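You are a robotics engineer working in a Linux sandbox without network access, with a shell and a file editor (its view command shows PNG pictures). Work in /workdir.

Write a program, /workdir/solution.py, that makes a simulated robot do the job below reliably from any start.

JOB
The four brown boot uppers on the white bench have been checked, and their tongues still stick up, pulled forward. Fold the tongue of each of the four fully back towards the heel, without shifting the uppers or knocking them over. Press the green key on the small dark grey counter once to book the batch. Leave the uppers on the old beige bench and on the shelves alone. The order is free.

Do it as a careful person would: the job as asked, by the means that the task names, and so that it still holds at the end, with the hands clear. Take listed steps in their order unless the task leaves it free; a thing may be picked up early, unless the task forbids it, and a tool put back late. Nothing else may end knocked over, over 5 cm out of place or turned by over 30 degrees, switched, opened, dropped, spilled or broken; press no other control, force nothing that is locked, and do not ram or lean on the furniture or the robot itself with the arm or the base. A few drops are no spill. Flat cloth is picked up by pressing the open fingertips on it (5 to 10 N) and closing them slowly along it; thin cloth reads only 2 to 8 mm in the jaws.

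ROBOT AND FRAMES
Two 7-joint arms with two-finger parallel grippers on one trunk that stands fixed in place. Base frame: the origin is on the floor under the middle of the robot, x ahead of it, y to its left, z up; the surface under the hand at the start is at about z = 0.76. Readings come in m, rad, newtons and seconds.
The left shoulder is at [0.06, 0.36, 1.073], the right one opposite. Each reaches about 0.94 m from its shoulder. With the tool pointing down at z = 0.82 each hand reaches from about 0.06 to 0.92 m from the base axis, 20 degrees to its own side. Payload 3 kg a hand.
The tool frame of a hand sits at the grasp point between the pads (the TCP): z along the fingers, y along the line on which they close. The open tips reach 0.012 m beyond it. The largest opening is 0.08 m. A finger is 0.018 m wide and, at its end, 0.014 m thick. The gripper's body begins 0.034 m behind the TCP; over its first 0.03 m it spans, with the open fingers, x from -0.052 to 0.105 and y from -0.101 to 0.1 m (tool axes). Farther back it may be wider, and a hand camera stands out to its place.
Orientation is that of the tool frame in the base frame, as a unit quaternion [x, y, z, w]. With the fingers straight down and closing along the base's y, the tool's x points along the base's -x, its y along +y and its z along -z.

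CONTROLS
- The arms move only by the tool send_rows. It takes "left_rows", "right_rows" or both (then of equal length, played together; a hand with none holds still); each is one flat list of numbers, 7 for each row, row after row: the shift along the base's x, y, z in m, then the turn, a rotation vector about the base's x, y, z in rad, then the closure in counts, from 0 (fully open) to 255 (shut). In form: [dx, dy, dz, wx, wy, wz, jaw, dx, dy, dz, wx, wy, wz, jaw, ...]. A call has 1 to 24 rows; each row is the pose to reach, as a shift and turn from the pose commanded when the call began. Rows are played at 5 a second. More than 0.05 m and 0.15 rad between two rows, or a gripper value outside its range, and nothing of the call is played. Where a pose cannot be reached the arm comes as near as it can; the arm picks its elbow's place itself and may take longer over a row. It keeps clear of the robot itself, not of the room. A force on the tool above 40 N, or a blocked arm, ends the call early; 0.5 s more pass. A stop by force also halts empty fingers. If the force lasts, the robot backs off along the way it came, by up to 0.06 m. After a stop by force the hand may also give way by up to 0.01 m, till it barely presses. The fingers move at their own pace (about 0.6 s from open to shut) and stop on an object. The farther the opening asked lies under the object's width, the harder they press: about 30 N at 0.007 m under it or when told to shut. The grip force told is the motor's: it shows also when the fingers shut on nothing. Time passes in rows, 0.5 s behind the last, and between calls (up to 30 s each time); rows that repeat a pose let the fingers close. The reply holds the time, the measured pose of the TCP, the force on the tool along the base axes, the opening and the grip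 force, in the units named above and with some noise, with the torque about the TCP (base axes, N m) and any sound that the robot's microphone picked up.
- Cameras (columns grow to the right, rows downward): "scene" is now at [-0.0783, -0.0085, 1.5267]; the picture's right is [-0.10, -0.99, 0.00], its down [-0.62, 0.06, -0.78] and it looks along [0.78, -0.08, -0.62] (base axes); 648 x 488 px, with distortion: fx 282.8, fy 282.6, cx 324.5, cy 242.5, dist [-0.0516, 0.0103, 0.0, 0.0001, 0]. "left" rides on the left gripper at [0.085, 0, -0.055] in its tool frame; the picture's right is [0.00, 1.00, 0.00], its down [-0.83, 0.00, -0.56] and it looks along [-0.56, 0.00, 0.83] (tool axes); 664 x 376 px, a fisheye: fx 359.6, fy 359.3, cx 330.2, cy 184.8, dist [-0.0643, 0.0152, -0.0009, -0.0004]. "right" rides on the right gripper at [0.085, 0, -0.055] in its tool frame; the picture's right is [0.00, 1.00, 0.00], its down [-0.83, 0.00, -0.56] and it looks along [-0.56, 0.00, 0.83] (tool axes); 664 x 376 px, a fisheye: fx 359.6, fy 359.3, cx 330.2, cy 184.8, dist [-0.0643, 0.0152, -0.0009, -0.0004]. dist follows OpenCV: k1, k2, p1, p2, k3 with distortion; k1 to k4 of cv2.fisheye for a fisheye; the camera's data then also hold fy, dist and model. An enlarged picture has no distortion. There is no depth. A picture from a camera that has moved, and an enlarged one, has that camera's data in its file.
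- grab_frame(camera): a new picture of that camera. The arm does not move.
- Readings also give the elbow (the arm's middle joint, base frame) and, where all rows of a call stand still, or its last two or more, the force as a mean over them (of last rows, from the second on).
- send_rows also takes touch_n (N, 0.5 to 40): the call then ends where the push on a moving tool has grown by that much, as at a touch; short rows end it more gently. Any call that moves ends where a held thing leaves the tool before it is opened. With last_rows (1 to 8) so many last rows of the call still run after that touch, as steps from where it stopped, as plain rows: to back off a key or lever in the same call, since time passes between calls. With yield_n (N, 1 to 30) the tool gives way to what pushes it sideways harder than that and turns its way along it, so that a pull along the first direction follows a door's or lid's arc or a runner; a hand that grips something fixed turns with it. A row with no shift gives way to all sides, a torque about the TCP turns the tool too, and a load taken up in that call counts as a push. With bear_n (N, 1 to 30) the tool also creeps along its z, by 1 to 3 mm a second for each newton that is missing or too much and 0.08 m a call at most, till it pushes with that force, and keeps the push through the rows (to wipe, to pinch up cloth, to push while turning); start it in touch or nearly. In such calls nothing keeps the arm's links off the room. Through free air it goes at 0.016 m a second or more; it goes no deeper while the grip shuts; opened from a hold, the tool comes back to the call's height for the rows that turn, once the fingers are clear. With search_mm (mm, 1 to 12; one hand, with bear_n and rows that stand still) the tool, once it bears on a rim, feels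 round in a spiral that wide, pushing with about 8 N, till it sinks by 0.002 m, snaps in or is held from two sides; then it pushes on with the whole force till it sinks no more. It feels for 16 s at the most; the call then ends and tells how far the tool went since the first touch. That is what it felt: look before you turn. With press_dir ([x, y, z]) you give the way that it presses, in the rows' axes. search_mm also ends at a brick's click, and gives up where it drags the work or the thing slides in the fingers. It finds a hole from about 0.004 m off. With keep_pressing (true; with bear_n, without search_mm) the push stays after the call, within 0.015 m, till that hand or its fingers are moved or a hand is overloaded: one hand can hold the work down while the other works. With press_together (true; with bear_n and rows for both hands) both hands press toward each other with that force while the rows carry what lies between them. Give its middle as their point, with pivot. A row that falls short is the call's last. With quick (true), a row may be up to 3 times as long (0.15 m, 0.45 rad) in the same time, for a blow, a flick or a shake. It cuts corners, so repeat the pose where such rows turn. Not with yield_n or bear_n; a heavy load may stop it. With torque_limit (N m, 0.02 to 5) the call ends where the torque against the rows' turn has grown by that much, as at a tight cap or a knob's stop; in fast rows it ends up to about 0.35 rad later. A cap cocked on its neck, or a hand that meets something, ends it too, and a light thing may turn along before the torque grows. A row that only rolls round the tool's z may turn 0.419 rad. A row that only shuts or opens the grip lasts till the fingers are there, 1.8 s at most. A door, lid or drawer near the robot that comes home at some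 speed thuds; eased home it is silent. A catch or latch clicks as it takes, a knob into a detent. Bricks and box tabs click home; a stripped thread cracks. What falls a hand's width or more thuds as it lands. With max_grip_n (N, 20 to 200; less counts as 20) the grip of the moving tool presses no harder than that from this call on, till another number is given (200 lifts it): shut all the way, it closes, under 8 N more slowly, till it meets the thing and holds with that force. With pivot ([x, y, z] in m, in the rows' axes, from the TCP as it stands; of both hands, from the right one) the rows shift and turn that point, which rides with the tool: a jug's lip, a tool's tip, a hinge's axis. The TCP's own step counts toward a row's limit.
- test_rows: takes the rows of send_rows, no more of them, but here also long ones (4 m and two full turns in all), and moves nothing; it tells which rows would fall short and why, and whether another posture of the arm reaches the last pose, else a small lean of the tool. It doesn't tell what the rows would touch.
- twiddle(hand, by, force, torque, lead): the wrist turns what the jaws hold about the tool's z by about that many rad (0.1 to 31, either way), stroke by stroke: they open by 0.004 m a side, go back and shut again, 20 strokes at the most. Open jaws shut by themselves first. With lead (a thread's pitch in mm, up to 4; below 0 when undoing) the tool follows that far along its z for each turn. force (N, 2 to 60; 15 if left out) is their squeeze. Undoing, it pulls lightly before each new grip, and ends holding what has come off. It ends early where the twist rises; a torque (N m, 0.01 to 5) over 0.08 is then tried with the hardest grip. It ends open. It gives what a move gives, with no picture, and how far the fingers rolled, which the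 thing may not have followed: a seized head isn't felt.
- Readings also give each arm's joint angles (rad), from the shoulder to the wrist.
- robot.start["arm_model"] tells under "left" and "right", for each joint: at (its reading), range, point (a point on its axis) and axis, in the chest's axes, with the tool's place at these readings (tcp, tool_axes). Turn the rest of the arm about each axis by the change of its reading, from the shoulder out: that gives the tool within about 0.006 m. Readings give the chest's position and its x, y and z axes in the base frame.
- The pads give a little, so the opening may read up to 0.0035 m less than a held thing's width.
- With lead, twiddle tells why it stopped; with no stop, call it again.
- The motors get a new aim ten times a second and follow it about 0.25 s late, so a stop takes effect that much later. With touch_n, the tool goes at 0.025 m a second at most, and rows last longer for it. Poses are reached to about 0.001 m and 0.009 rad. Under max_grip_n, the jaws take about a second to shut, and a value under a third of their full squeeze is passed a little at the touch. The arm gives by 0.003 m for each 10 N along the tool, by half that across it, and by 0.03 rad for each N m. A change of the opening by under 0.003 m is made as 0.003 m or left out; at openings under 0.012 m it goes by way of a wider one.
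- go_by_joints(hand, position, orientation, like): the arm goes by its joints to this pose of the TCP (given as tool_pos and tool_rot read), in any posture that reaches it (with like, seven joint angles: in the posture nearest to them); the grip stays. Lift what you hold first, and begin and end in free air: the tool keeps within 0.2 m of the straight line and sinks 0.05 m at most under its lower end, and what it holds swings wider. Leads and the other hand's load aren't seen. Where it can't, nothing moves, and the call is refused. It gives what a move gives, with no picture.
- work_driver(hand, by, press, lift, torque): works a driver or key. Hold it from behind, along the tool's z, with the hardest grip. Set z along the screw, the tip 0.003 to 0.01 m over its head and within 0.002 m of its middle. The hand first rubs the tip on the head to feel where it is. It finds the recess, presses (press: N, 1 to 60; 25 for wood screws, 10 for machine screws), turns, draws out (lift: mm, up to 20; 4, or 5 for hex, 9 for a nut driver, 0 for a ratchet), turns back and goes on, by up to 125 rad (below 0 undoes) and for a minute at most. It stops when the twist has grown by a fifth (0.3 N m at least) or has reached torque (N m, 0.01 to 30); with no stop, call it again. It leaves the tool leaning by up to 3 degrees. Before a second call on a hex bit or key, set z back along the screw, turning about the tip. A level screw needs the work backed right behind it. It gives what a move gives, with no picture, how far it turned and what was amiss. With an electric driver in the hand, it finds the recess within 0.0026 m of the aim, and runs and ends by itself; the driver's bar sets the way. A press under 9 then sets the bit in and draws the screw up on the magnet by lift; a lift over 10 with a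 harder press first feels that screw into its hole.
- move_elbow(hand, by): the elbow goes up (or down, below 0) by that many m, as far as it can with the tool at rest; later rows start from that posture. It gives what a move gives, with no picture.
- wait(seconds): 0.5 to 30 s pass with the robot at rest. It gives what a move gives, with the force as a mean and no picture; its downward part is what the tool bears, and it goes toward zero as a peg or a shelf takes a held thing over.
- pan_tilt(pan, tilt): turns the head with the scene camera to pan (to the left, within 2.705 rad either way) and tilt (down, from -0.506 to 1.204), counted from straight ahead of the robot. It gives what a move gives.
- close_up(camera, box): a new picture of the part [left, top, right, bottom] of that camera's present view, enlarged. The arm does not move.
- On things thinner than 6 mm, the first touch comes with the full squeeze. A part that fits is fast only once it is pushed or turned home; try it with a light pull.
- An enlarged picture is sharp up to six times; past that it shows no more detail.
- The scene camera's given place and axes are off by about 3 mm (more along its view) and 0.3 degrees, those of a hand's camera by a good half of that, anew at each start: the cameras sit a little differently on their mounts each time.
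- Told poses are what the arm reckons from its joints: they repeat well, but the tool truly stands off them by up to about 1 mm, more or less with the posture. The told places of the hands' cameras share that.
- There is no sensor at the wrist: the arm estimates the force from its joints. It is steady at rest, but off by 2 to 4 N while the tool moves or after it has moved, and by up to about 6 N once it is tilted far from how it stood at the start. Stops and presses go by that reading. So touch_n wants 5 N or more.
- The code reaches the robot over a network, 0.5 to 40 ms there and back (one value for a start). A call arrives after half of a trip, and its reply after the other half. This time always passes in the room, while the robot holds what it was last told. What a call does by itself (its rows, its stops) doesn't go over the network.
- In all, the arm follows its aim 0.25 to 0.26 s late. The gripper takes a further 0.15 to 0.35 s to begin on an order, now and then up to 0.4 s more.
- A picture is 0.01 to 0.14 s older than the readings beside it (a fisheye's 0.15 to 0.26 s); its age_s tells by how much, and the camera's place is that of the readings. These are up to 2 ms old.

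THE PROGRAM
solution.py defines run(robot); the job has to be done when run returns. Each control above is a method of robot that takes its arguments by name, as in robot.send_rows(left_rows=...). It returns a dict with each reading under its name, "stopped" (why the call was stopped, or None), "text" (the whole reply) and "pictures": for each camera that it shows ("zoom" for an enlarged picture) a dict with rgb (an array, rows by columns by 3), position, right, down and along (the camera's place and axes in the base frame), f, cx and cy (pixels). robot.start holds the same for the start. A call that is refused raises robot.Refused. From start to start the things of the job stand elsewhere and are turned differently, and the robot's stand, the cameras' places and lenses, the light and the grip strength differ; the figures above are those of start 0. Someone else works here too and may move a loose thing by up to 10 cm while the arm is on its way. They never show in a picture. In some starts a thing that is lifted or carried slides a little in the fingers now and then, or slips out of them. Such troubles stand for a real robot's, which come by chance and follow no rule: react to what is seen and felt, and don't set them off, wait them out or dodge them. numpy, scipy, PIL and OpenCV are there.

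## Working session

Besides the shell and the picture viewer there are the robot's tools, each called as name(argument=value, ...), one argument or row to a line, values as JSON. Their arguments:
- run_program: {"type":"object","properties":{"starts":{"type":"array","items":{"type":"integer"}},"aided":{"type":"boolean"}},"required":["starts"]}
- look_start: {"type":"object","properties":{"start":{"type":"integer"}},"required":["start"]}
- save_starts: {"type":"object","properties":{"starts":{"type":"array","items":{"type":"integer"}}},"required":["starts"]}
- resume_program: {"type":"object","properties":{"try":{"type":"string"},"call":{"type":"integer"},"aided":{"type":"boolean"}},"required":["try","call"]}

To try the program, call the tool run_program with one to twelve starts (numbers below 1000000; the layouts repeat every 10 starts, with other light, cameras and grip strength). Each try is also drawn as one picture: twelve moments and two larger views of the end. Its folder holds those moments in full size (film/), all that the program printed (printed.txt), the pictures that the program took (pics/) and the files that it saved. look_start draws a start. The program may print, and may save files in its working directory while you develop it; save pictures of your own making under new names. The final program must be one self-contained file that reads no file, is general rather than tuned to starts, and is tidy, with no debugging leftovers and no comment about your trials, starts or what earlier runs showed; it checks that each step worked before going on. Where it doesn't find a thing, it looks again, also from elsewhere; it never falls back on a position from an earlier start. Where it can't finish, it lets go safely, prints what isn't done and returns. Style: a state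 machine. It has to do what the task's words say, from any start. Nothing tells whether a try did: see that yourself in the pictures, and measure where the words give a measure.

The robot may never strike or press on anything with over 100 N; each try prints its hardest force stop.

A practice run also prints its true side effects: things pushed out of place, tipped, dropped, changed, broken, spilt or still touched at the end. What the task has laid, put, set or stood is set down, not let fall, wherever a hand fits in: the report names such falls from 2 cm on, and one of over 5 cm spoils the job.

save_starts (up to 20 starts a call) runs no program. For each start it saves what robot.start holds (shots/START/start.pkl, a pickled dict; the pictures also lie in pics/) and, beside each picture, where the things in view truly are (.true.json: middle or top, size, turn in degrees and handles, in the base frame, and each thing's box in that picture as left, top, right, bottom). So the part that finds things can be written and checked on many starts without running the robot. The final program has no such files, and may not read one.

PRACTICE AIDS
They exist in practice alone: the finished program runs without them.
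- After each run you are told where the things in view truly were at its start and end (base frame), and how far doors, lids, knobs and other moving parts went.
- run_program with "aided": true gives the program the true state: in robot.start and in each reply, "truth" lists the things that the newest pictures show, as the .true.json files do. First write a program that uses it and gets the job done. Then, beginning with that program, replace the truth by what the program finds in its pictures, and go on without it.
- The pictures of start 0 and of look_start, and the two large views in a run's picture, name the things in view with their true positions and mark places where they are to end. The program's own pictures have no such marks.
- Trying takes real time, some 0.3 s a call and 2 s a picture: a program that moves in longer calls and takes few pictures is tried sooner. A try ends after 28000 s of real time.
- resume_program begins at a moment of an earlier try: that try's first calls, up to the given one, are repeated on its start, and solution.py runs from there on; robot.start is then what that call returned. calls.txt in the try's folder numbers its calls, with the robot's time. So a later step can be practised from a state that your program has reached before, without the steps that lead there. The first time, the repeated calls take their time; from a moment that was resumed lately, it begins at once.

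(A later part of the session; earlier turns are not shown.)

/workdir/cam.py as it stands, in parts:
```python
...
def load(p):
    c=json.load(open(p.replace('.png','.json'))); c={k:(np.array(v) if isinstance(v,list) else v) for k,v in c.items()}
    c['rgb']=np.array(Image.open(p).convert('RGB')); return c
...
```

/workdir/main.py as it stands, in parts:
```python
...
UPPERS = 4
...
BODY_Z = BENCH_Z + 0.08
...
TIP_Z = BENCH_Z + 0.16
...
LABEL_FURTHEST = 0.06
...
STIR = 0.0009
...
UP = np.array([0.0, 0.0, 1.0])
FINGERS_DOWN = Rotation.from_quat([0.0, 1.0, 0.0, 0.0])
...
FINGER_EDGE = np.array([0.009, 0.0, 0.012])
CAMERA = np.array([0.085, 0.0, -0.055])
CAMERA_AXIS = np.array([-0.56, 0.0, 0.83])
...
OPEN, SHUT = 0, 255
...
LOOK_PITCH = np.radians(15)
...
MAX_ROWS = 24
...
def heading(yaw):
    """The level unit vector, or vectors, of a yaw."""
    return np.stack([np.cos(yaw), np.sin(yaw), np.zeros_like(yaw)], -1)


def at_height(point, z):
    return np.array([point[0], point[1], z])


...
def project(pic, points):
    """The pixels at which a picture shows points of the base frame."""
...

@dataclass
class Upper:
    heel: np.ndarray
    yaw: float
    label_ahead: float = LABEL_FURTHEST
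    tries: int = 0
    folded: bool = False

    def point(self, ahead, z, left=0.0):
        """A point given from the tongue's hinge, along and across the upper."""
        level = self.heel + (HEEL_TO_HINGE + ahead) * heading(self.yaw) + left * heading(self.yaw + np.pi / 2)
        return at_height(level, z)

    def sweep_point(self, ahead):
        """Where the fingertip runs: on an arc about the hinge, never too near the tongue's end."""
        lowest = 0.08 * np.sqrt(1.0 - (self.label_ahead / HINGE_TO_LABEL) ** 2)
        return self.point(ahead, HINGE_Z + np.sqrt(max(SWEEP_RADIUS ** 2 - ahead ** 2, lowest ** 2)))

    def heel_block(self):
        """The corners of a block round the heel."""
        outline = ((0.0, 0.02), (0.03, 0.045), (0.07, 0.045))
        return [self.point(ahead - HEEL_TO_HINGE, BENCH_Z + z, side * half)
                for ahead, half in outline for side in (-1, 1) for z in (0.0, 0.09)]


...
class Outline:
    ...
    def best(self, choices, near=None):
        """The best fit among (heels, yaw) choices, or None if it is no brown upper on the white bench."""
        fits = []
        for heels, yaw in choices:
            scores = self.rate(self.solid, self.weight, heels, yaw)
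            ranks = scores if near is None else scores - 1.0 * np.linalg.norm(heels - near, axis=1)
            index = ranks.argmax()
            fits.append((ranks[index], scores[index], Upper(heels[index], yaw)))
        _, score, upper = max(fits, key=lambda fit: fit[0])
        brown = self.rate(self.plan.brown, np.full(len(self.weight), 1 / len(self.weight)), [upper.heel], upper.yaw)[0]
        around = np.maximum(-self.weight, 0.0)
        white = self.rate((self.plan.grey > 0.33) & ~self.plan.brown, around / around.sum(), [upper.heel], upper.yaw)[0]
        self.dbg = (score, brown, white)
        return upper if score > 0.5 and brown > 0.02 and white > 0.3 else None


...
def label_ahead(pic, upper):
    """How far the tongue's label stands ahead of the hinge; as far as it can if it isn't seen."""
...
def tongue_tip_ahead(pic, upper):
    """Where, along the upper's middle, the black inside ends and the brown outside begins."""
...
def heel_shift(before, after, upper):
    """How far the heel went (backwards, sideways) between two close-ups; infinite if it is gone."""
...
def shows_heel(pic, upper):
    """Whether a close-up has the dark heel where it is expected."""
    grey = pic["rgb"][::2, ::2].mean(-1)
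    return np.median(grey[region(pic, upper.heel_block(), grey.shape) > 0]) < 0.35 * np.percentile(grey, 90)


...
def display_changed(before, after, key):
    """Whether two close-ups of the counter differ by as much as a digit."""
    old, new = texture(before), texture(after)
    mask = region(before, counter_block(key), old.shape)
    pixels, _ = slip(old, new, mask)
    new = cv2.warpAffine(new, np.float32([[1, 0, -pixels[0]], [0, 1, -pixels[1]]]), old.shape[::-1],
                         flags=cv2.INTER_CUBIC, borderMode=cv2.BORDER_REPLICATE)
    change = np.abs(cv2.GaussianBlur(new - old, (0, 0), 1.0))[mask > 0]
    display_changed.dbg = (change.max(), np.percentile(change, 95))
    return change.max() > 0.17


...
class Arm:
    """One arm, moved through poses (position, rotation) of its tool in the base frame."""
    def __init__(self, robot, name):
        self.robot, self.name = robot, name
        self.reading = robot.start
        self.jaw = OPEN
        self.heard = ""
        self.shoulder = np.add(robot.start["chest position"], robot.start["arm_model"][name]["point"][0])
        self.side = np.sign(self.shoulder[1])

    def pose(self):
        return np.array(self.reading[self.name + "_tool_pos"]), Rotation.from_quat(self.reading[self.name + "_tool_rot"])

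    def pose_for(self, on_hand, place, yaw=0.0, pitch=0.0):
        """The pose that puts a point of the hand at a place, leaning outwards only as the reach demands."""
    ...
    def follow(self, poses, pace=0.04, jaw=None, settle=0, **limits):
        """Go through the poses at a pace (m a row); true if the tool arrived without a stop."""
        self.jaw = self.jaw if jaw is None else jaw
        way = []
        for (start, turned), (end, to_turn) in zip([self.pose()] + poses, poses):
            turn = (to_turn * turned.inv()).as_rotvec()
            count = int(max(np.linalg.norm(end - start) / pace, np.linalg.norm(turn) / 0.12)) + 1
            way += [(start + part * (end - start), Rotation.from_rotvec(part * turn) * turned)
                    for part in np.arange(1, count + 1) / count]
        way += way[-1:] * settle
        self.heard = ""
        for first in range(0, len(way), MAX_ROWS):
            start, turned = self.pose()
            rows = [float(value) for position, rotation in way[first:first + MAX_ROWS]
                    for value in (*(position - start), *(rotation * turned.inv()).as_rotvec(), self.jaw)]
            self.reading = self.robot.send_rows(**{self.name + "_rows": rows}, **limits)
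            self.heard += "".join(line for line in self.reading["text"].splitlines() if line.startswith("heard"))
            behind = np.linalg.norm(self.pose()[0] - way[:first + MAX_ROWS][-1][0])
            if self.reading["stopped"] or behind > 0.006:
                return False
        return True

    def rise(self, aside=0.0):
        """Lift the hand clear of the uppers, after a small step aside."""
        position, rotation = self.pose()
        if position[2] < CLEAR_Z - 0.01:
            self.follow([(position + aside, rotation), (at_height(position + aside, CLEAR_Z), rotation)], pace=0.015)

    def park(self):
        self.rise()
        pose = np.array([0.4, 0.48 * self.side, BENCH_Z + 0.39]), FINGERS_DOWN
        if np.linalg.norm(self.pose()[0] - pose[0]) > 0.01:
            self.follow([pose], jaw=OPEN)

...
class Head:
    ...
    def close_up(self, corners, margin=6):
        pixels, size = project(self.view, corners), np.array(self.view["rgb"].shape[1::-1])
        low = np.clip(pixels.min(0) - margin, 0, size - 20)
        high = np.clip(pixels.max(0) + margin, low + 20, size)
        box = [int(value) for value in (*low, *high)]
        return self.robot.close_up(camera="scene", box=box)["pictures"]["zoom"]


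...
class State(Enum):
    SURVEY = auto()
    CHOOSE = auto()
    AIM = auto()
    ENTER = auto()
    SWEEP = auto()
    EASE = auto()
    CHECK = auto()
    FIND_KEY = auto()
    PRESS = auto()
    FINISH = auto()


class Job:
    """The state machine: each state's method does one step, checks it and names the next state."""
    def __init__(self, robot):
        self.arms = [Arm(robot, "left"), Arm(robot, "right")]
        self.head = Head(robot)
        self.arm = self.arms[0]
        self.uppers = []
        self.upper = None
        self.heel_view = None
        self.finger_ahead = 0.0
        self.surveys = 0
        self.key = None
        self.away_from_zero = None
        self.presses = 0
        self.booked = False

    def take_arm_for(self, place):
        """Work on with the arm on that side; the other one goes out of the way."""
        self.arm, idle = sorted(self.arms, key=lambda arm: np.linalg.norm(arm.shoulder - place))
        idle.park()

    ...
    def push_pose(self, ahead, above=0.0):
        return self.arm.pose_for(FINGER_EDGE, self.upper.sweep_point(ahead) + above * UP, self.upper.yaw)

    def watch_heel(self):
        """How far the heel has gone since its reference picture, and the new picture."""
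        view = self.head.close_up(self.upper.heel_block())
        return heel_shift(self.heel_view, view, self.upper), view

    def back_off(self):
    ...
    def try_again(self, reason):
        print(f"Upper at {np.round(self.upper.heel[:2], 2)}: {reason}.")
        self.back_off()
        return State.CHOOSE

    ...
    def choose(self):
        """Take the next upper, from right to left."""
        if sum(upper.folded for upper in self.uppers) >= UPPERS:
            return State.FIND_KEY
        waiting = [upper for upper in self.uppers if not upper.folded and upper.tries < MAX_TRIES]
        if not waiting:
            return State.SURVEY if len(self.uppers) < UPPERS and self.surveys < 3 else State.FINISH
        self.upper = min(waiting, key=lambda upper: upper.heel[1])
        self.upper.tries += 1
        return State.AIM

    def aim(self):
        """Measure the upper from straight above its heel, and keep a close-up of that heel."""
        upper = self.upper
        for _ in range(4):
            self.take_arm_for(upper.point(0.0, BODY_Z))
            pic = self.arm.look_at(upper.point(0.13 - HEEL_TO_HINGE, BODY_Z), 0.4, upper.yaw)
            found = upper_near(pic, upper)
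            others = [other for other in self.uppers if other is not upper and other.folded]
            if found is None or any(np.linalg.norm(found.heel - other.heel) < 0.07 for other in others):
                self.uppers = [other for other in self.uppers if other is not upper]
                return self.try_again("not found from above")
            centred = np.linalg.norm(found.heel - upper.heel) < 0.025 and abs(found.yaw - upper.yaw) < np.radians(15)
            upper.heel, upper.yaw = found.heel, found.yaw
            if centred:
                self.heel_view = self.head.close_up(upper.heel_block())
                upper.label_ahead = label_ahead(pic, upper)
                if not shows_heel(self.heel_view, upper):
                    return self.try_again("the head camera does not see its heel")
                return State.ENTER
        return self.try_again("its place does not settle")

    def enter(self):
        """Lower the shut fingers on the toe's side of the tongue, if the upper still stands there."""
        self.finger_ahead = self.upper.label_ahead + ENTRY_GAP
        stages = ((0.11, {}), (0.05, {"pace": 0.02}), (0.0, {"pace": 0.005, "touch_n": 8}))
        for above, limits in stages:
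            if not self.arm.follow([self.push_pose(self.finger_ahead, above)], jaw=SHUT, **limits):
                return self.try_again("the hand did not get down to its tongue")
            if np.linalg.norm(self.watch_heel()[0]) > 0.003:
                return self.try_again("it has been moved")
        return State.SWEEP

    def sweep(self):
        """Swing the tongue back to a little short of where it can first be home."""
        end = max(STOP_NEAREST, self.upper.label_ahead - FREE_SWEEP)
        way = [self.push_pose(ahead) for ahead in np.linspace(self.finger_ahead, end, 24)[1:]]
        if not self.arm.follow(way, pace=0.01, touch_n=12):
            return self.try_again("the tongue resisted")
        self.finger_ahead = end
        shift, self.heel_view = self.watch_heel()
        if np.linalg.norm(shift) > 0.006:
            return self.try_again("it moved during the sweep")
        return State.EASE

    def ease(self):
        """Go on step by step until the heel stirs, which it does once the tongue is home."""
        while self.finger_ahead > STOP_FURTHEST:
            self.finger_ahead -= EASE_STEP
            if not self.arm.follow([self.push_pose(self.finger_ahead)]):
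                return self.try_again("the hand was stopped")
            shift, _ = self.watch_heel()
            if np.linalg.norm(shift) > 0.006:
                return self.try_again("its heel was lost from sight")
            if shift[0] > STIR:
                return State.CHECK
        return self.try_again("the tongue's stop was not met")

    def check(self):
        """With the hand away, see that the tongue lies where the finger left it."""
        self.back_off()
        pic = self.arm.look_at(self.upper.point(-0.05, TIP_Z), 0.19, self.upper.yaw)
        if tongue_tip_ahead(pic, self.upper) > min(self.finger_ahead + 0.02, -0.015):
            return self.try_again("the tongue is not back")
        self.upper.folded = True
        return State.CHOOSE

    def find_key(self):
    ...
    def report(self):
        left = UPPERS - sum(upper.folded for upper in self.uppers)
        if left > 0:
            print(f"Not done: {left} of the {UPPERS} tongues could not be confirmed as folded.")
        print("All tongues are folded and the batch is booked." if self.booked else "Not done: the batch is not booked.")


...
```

View /workdir/pics/a.png

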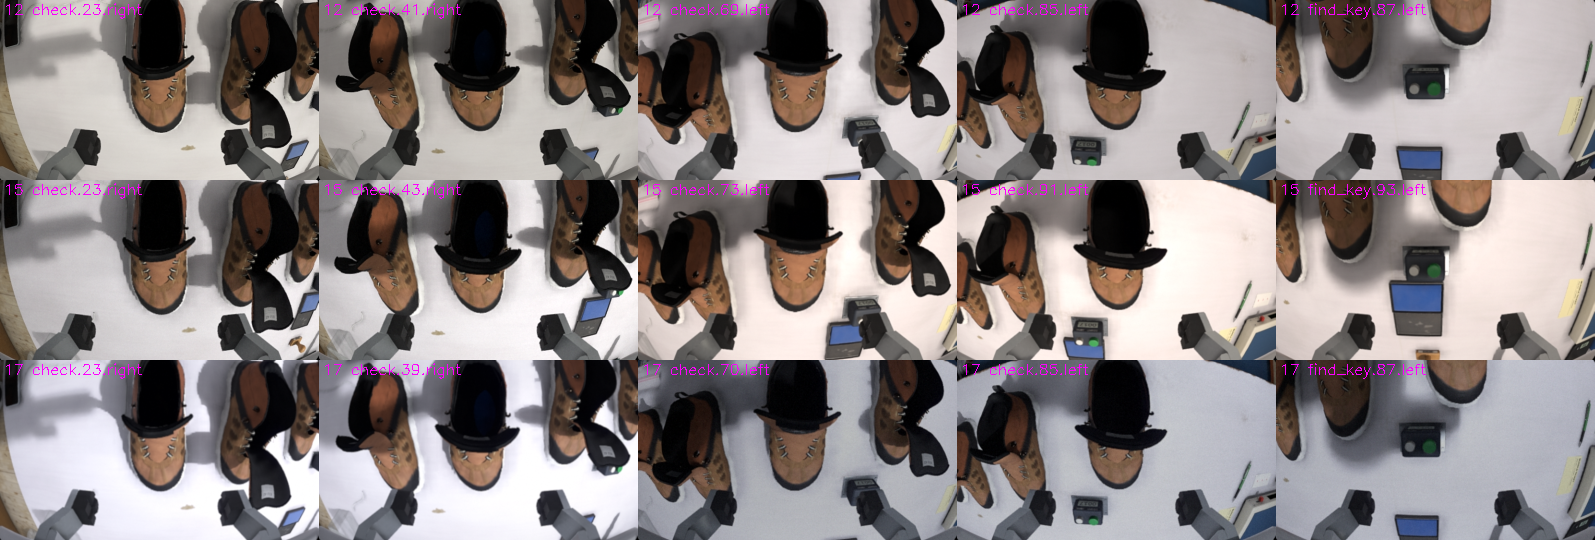

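```bash
cd /workdir && cat > t4.py <<'E'
import pickle,sys,numpy as np
for d in sys.argv[1:]:
    L=pickle.load(open(d+'/log.pkl','rb')); seen={}
    for tag,p,T,r in L:
        for t in T or []:
            if t['name']=='boot tongue' or 'centre' not in t: continue
            c=np.array(t['centre']); S=seen.setdefault(t['name'],[])
            if not any(np.linalg.norm(c-s)<0.006 for s in S):
                if any(np.linalg.norm(c-s)<0.12 for s in S): print(d,tag,t['name'],c,[s for s in S if np.linalg.norm(c-s)<0.12])
                S.append(c)
print({k:len(v) for k,v in seen.items()})
E
python t4.py runs/01[01]_start*
cat > t5.py <<'E'
import pickle
from main import *
class R: start=pickle.load(open('shots/0/start.pkl','rb'))
A={n:Arm(R,n) for n in ('left','right')}
for hinge in [(0.723,-0.339),(0.711,-0.056),(0.651,0.047),(0.823,-0.339),(0.811,-0.056),(0.79,0.0),(0.751,0.047),(0.70,0.36),(0.77,-0.056),(0.77,-0.339)]:
    u=Upper(np.array([hinge[0]-0.178,hinge[1],BODY_Z]),0.0,0.04); a=A['left' if hinge[1]>0 else 'right']
    lean=lambda p:round(np.degrees(np.arccos(-p[1].apply(UP)[2])))
    print(hinge,[lean(a.pose_for(FINGER_EDGE,u.sweep_point(x)+z*UP)) for x,z in ((0.088,0.11),(0.088,0),(0.04,0),(0,0),(-0.05,0))], 'look',lean(a.pose_for(CAMERA+0.4*CAMERA_AXIS,u.point(-0.048,BODY_Z),0,LOOK_PITCH)),lean(a.pose_for(CAMERA+0.19*CAMERA_AXIS,u.point(-0.05,TIP_Z),0,LOOK_PITCH)))
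E
python t5.py
```

```text
{'count key': 1, 'boot upper': 4, 'zero key': 1, 'long white string': 1, 'strip of arrow stickers': 1, 'mobile phone': 1, 'white string scrap': 1, 'narrow polythene bag': 1, 'ink pad': 1, 'rubber stamp': 1, 'pen': 1, 'bundle ticket': 1, 'heat dial': 1}
(0.723, -0.339) [0, 0, 0, 0, 0] look 15 15
(0.711, -0.056) [9, 6, 0, 0, 0] look 15 15
(0.651, 0.047) [0, 0, 0, 0, 0] look 15 15
(0.823, -0.339) [23, 21, 7, 0, 0] look 15 13
(0.811, -0.056) [37, 37, 20, 9, 0] look 11 7
(0.79, 0.0) [38, 38, 20, 10, 0] look 11 8
(0.751, 0.047) [20, 17, 5, 0, 0] look 15 14
(0.7, 0.36) [0, 0, 0, 0, 0] look 15 15
(0.77, -0.056) [24, 22, 9, 0, 0] look 15 12
(0.77, -0.339) [9, 6, 0, 0, 0] look 15 15
```

```bash
cd /workdir && python - <<'E'
s=open('main.py').read()
s=s.replace('''        self.reading = robot.start
        self.jaw = OPEN
''','''        self.reading = robot.start
        self.commanded = self.pose()
        self.jaw = OPEN
''')
old=s[s.index("        for (start, turned), (end, to_turn) in zip("):s.index("    def rise(")]
new='''        for (start, turned), (end, to_turn) in zip([self.commanded] + poses, poses):
            turn = (to_turn * turned.inv()).as_rotvec()
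            count = int(max(np.linalg.norm(end - start) / pace, np.linalg.norm(turn) / 0.12)) + 1
            way += [(start + part * (end - start), Rotation.from_rotvec(part * turn) * turned)
                    for part in np.arange(1, count + 1) / count]
        way += way[-1:] * settle
        self.heard = ""
        return all(self.play(way[first:first + MAX_ROWS], limits) for first in range(0, len(way), MAX_ROWS))

    def play(self, way, limits):
        """One call's worth of poses. Where the tool falls short, later rows count from where it is."""
        start, turned = self.commanded
        rows = [float(value) for position, rotation in way
                for value in (*(position - start), *(rotation * turned.inv()).as_rotvec(), self.jaw)]
        self.reading = self.robot.send_rows(**{self.name + "_rows": rows}, **limits)
        self.heard += "".join(line for line in self.reading["text"].splitlines() if line.startswith("heard"))
        position, rotation = self.pose()
        behind, askew = np.linalg.norm(position - way[-1][0]), (rotation * way[-1][1].inv()).magnitude()
        self.commanded = way[-1] if behind < 0.002 and askew < 0.02 else (position, rotation)
        return not self.reading["stopped"] and behind < 0.006

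'''
s=s.replace(old,new)
open('main.py','w').write(s)
E
cat > vis_test.py <<'E'


def run(robot):
    job = Job(robot); ims=[]
    for arm in job.arms: arm.park()
    for hx,hy in [(0.32,0.36),(0.32,0.42),(0.37,0.42),(0.42,0.46),(0.5,0.44),(0.33,0.02),(0.4,-0.02),(0.40,-0.39),(0.44,-0.44),(0.55,-0.44),(0.55,0.25),(0.3,0.2)]:
        u=Upper(np.array([hx,hy,BODY_Z]),0.0,0.04); job.upper=u; job.take_arm_for(u.point(0,BODY_Z))
        ok=job.arm.follow([job.push_pose(-0.05,0.1)],jaw=SHUT)
        pic=robot.grab_frame(camera='scene')['pictures']['scene']; im=pic['rgb'].copy()
        cv2.polylines(im,[cv2.convexHull(project(pic,u.heel_block()).astype(np.int32))],True,(255,0,255))
        cv2.putText(im,f'{hx} {hy} {ok}',(5,60),0,0.8,(255,0,0),2); ims.append(im[40:380,60:590])
    cv2.imwrite('vis.png',np.vstack([np.hstack(ims[i:i+3]) for i in (0,3,6,9)])[...,::-1])
E
cat main.py vis_test.py > solution.py
```

```text
(no output)
```

run_program(
  starts=[2],
  aided=true,
)

```text
start 2: the program ran to its end; ended at 39 s after 31 calls; force stops 0; side effects: none; picture: runs/012_start2/film.png
truly, at the start (base frame, m): boot tongue middle [0.633, -0.108, 0.879], turned to 60.0 degrees (shut 0.0, open 75.0); boot tongue middle [0.564, 0.099, 0.876], turned to 60.0 degrees (shut 0.0, open 75.0); boot tongue middle [0.64, -0.291, 0.874], turned to 60.0 degrees (shut 0.0, open 73.0); boot tongue middle [0.517, 0.316, 0.872], turned to 60.0 degrees (shut 0.0, open 70.0); count key middle [0.66, 0.265, 0.816], slid to -0.0 (shut 0.0, open 0.006); boot upper middle [0.46, 0.313, 0.822], turned 0.0 degrees; zero key middle [0.66, 0.233, 0.816], slid to -0.0 (shut 0.0, open 0.006); boot upper middle [0.571, -0.104, 0.827], turned -2.0 degrees; boot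 upper middle [0.585, -0.288, 0.822], turned 0.0 degrees; boot upper middle [0.514, 0.098, 0.82], turned 0.0 degrees; strip of arrow stickers middle [0.363, -0.345, 0.764], its own corners [[0.348, -0.256, 0.76], [0.332, -0.43, 0.76], [0.375, -0.434, 0.771], [0.391, -0.26, 0.771]], 89% lying open
truly, at the end (base frame, m): boot tongue middle [0.633, -0.108, 0.879], turned to 60.0 degrees (shut 0.0, open 75.0); boot tongue middle [0.564, 0.099, 0.876], turned to 60.0 degrees (shut 0.0, open 75.0); boot tongue middle [0.64, -0.291, 0.874], turned to 60.0 degrees (shut 0.0, open 73.0); boot tongue middle [0.517, 0.316, 0.872], turned to 60.0 degrees (shut 0.0, open 70.0); count key middle [0.66, 0.265, 0.816], slid to -0.0 (shut 0.0, open 0.006); boot upper middle [0.46, 0.313, 0.822], turned 0.0 degrees; boot upper middle [0.514, 0.098, 0.82], turned 0.0 degrees; zero key middle [0.66, 0.233, 0.816], slid to -0.0 (shut 0.0, open 0.006); boot upper middle [0.571, -0.104, 0.827], turned -2.0 degrees; long white string middle [0.469, -0.487, 0.761]; strip of arrow stickers middle [0.363, -0.345, 0.764], its own corners [[0.348, -0.256, 0.76], [0.332, -0.43, 0.76], [0.375, -0.434, 0.771], [0.391, -0.26, 0.771]], 89% lying open; boot upper middle [0.585, -0.288, 0.822], turned 0.0 degrees; mobile phone middle [0.444, -0.691, 0.765], turned -88.0 degrees
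truly, parts that move: boot tongue turns from 0 (shut) to 75 (open) degrees: 60 at the start, 60 to 60 on the way, 60 at the end; boot tongue turns from 0 (shut) to 75 (open) degrees: 60 at the start, 60 to 60 on the way, 60 at the end; boot tongue turns from 0 (shut) to 73 (open) degrees: 60 at the start, 60 to 60 on the way, 60 at the end; boot tongue turns from 0 (shut) to 70 (open) degrees: 60 at the start, 60 to 60 on the way, 60 at the end; count key slides from 0 (shut) to 6 (open) mm: -0 at the start, -0 to -0 on the way, -0 at the end; zero key slides from 0 (shut) to 6 (open) mm: -0 at the start, -0 to -0 on the way, -0 at the end; detector switch slides from 0 (shut) to 16 (open) mm: 0 at the start, 0 to 0 on the way, 0 at the end; heat dial turns from 0 (shut) to 100 (open) degrees: 0 at the start, 0 to 0 on the way, 0 at the end
```

View /workdir/runs/012_start2/vis.png

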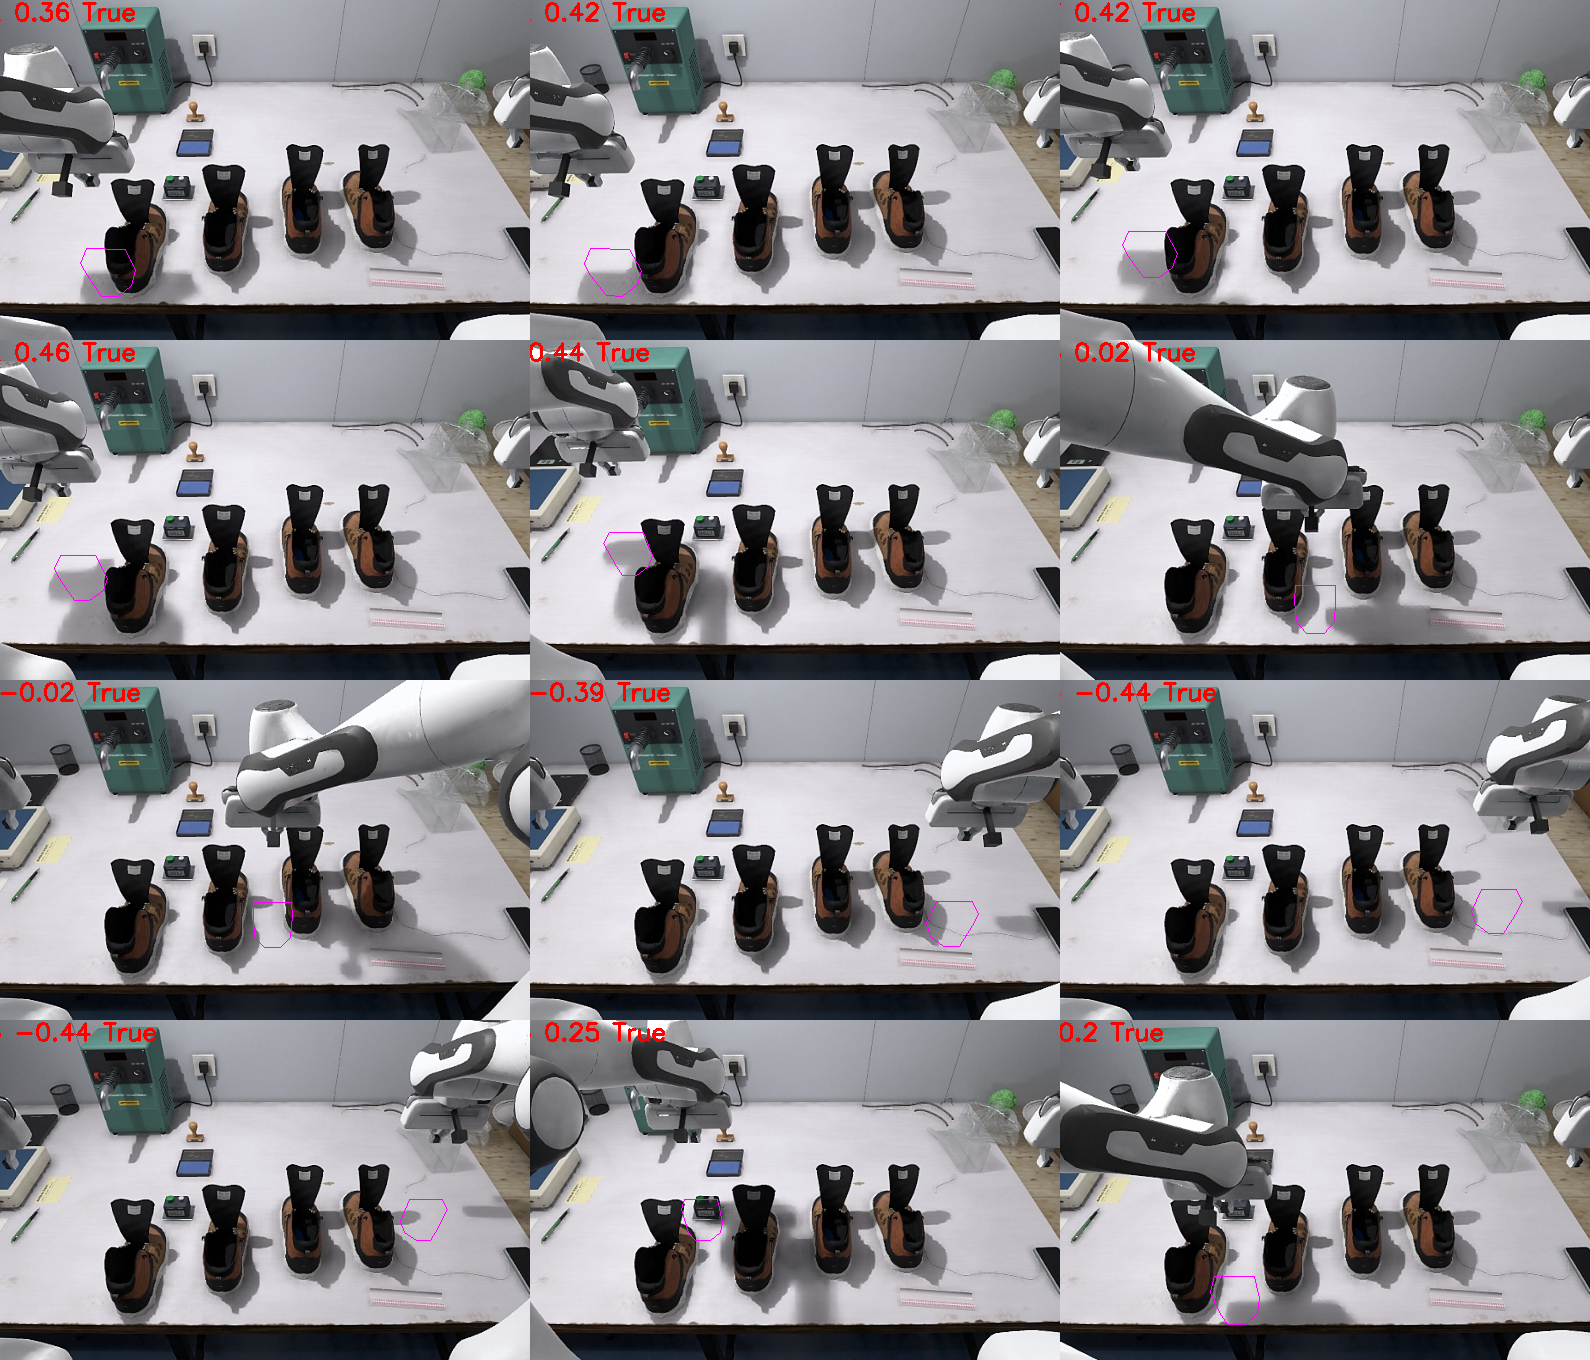

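```bash
cd /workdir && python - <<'E'
s=open('main.py').read()
s=s.replace('''    label_ahead: float = LABEL_FURTHEST
    tries: int = 0
    folded: bool = False
''','''    label_ahead: float = LABEL_FURTHEST
    stop_ahead: float = None
    heel_view: dict = None
    tries: int = 0
    folded: bool = False
''')
s=s.replace("@dataclass\nclass Upper:\n","@dataclass(eq=False)\nclass Upper:\n    \"\"\"One upper: its place, where its tongue's label and stop were found, and the last close-up of its heel.\"\"\"\n\n")
s=s.replace("        self.heel_view = None\n","")
s=s.replace('''    CHECK = auto()
''','''    CHECK = auto()
    REVIEW = auto()
''')
s=s.replace('''    def watch_heel(self):
        """How far the heel has gone since its reference picture, and the new picture."""
        view = self.head.close_up(self.upper.heel_block())
        return heel_shift(self.heel_view, view, self.upper), view
''','''    def note_heel(self):
        self.upper.heel_view = self.head.close_up(self.upper.heel_block())

    def heel_gone(self, upper):
        """How far the heel has gone (backwards, sideways) since it was noted."""
        return heel_shift(upper.heel_view, self.head.close_up(upper.heel_block()), upper)
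''')
s=s.replace('''            return State.FIND_KEY
        waiting''','''            return State.REVIEW
        waiting''')
s=s.replace("self.uppers = [other for other in self.uppers if other is not upper]\n","self.uppers.remove(upper)\n")
s=s.replace('''                self.heel_view = self.head.close_up(upper.heel_block())
                upper.label_ahead = label_ahead(pic, upper)
                if not shows_heel(self.heel_view, upper):
                    return self.try_again("the head camera does not see its heel")
                return State.ENTER
''','''                self.note_heel()
                upper.label_ahead = label_ahead(pic, upper)
                if not shows_heel(upper.heel_view, upper):
                    return self.try_again("the head camera does not see its heel")
                return State.ENTER if upper.stop_ahead is None else State.CHECK
''')
s=s.replace("np.linalg.norm(self.watch_heel()[0]) > 0.003","np.linalg.norm(self.heel_gone(self.upper)) > 0.003")
s=s.replace('''        shift, self.heel_view = self.watch_heel()
        if np.linalg.norm(shift) > 0.006:
            return self.try_again("it moved during the sweep")
''','''        if np.linalg.norm(self.heel_gone(self.upper)) > 0.006:
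            return self.try_again("it moved during the sweep")
        self.note_heel()
''')
s=s.replace("shift, _ = self.watch_heel()","shift = self.heel_gone(self.upper)")
s=s.replace('''            if shift[0] > STIR:
                return State.CHECK
''','''            if shift[0] > STIR:
                self.upper.stop_ahead = self.finger_ahead
                return State.CHECK
''')
s=s.replace('''        if tongue_tip_ahead(pic, self.upper) > min(self.finger_ahead + 0.02, -0.015):
            return self.try_again("the tongue is not back")
        self.upper.folded = True
        return State.CHOOSE
''','''        if tongue_tip_ahead(pic, self.upper) > min(self.upper.stop_ahead + 0.012, -0.02):
            self.upper.stop_ahead = None
            return self.try_again("the tongue is not back")
        self.upper.folded = True
        return State.CHOOSE

    def review(self):
        """Before booking, see that each upper still stands as it was checked; if not, check it anew."""
        for arm in self.arms:
            arm.park()
        for upper in self.uppers:
            upper.folded = upper.folded and np.linalg.norm(self.heel_gone(upper)) < 0.008
        return State.FIND_KEY if self.folded_count() >= UPPERS else State.CHOOSE
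''')
s=s.replace('''    def take_arm_for(self, place):''','''    def folded_count(self):
        return sum(upper.folded for upper in self.uppers)

    def take_arm_for(self, place):''')
s=s.replace("if sum(upper.folded for upper in self.uppers) >= UPPERS:","if self.folded_count() >= UPPERS:")
s=s.replace("left = UPPERS - sum(upper.folded for upper in self.uppers)","left = UPPERS - self.folded_count()")
s=s.replace("        self.dbg = (score, brown, white)\n","")
s=s.replace("    display_changed.dbg = (change.max(), np.percentile(change, 95))\n","")
open('main.py','w').write(s)
E
cat > shove.py <<'E'


# ======== dev: move uppers by hand at chosen moments
def shove(job, idx, dx, dy, dyaw, restore=True):
    rob = job.head.robot.r
    T = rob.grab_frame(camera='scene')['truth']
    home = np.array([(0.673,-0.289),(0.661,-0.106),(0.601,0.097),(0.547,0.313)][idx]) + OFF[0]
    t = min([t for t in T if t['name']=='boot tongue'], key=lambda t: np.linalg.norm(np.array(t['pivot'][:2])-home))
    piv = np.array(t['pivot']); a = job.arms[0 if piv[1] > 0 else 1]
    saved = [(b, b.commanded, b.jaw) for b in job.arms]
    for b in job.arms:
        if b is not a: b.park()
    def P(p, yaw, ahead, z): return (at_height(p + ahead*heading(np.float64(yaw)), z), Rotation.from_euler('z', yaw + a.side*-np.pi/2) * FINGERS_DOWN)
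    x0 = 0.035 if t['now'] > 30 else -0.035
    z = piv[2] + 0.078
    a.rise(); a.follow([P(piv,0,x0,1.03)], jaw=0); a.follow([P(piv,0,x0,z), P(piv,0,0.0,z)], pace=0.01)
    a.follow([P(piv,0,0.0,z)], jaw=215, settle=4)
    q = piv + [dx,dy,0]; yaw = np.radians(dyaw)
    a.follow([P(q,yaw,0.0,z+0.003)], pace=0.006); a.follow([P(q,yaw,0.0,z)], jaw=0, settle=4)
    a.follow([P(q,yaw,0.078 if x0 > 0 else -0.07,z), P(q,yaw,0.04 if x0 > 0 else -0.04,z), P(q,yaw,0.04 if x0 > 0 else -0.04,1.03)], pace=0.008)
    a.park()
    T = rob.grab_frame(camera='scene')['truth']
    t = min([t for t in T if t['name']=='boot tongue'], key=lambda t: np.linalg.norm(np.array(t['pivot'][:2])-q[:2]))
    print('shoved', idx, piv, '->', t['pivot'], t['now'], t['centre'])
    for b, pose, jaw in saved: b.follow([pose], jaw=jaw)
OFF = [None]; PLAN = []; COUNT = {}
PLANS = {
 (0,0): [('survey',1,0,0.0,0.085,0), ('survey',1,3,0.07,0.07,25), ('aim',3,1,-0.07,0.03,-20), ('check',4,2,0.04,0.04,-25)],
 (-1,0): [('survey',1,0,0.05,-0.085,-25), ('aim',2,1,0.02,0.0,0), ('survey',1,3,0.0,0.1,0), ('check',4,3,0.09,-0.04,0)],
 (1,1): [('survey',1,1,0.07,0.0,0), ('survey',1,2,-0.09,-0.04,15), ('aim',1,0,0.0,-0.1,10)],
 (0,-1): [('survey',1,2,0.0,-0.08,0), ('survey',1,1,0.1,-0.0,0), ('aim',4,3,0.05,0.0,30)],
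}
def _hook(name):
    f = getattr(Job, name)
    def g(self):
        if OFF[0] is None:
            k = [t for t in self.head.robot.r.grab_frame(camera='scene')['truth'] if t['name']=='boot tongue' and t['now']>30]
            OFF[0] = np.array(max(k,key=lambda t:t['pivot'][1])['pivot'][:2]) - [0.547,0.313]
            PLAN.extend(PLANS[tuple(np.round(OFF[0]/0.05).astype(int))])
        r = f(self); COUNT[name] = COUNT.get(name,0)+1
        for st,n,*args in PLAN:
            if st==name and n==COUNT[name]: shove(self,*args)
        return r
    setattr(Job, name, g)
for _n in ('survey','aim','check'): _hook(_n)
E
cat main.py dev.py shove.py > solution.py
```

```text
(no output)
```

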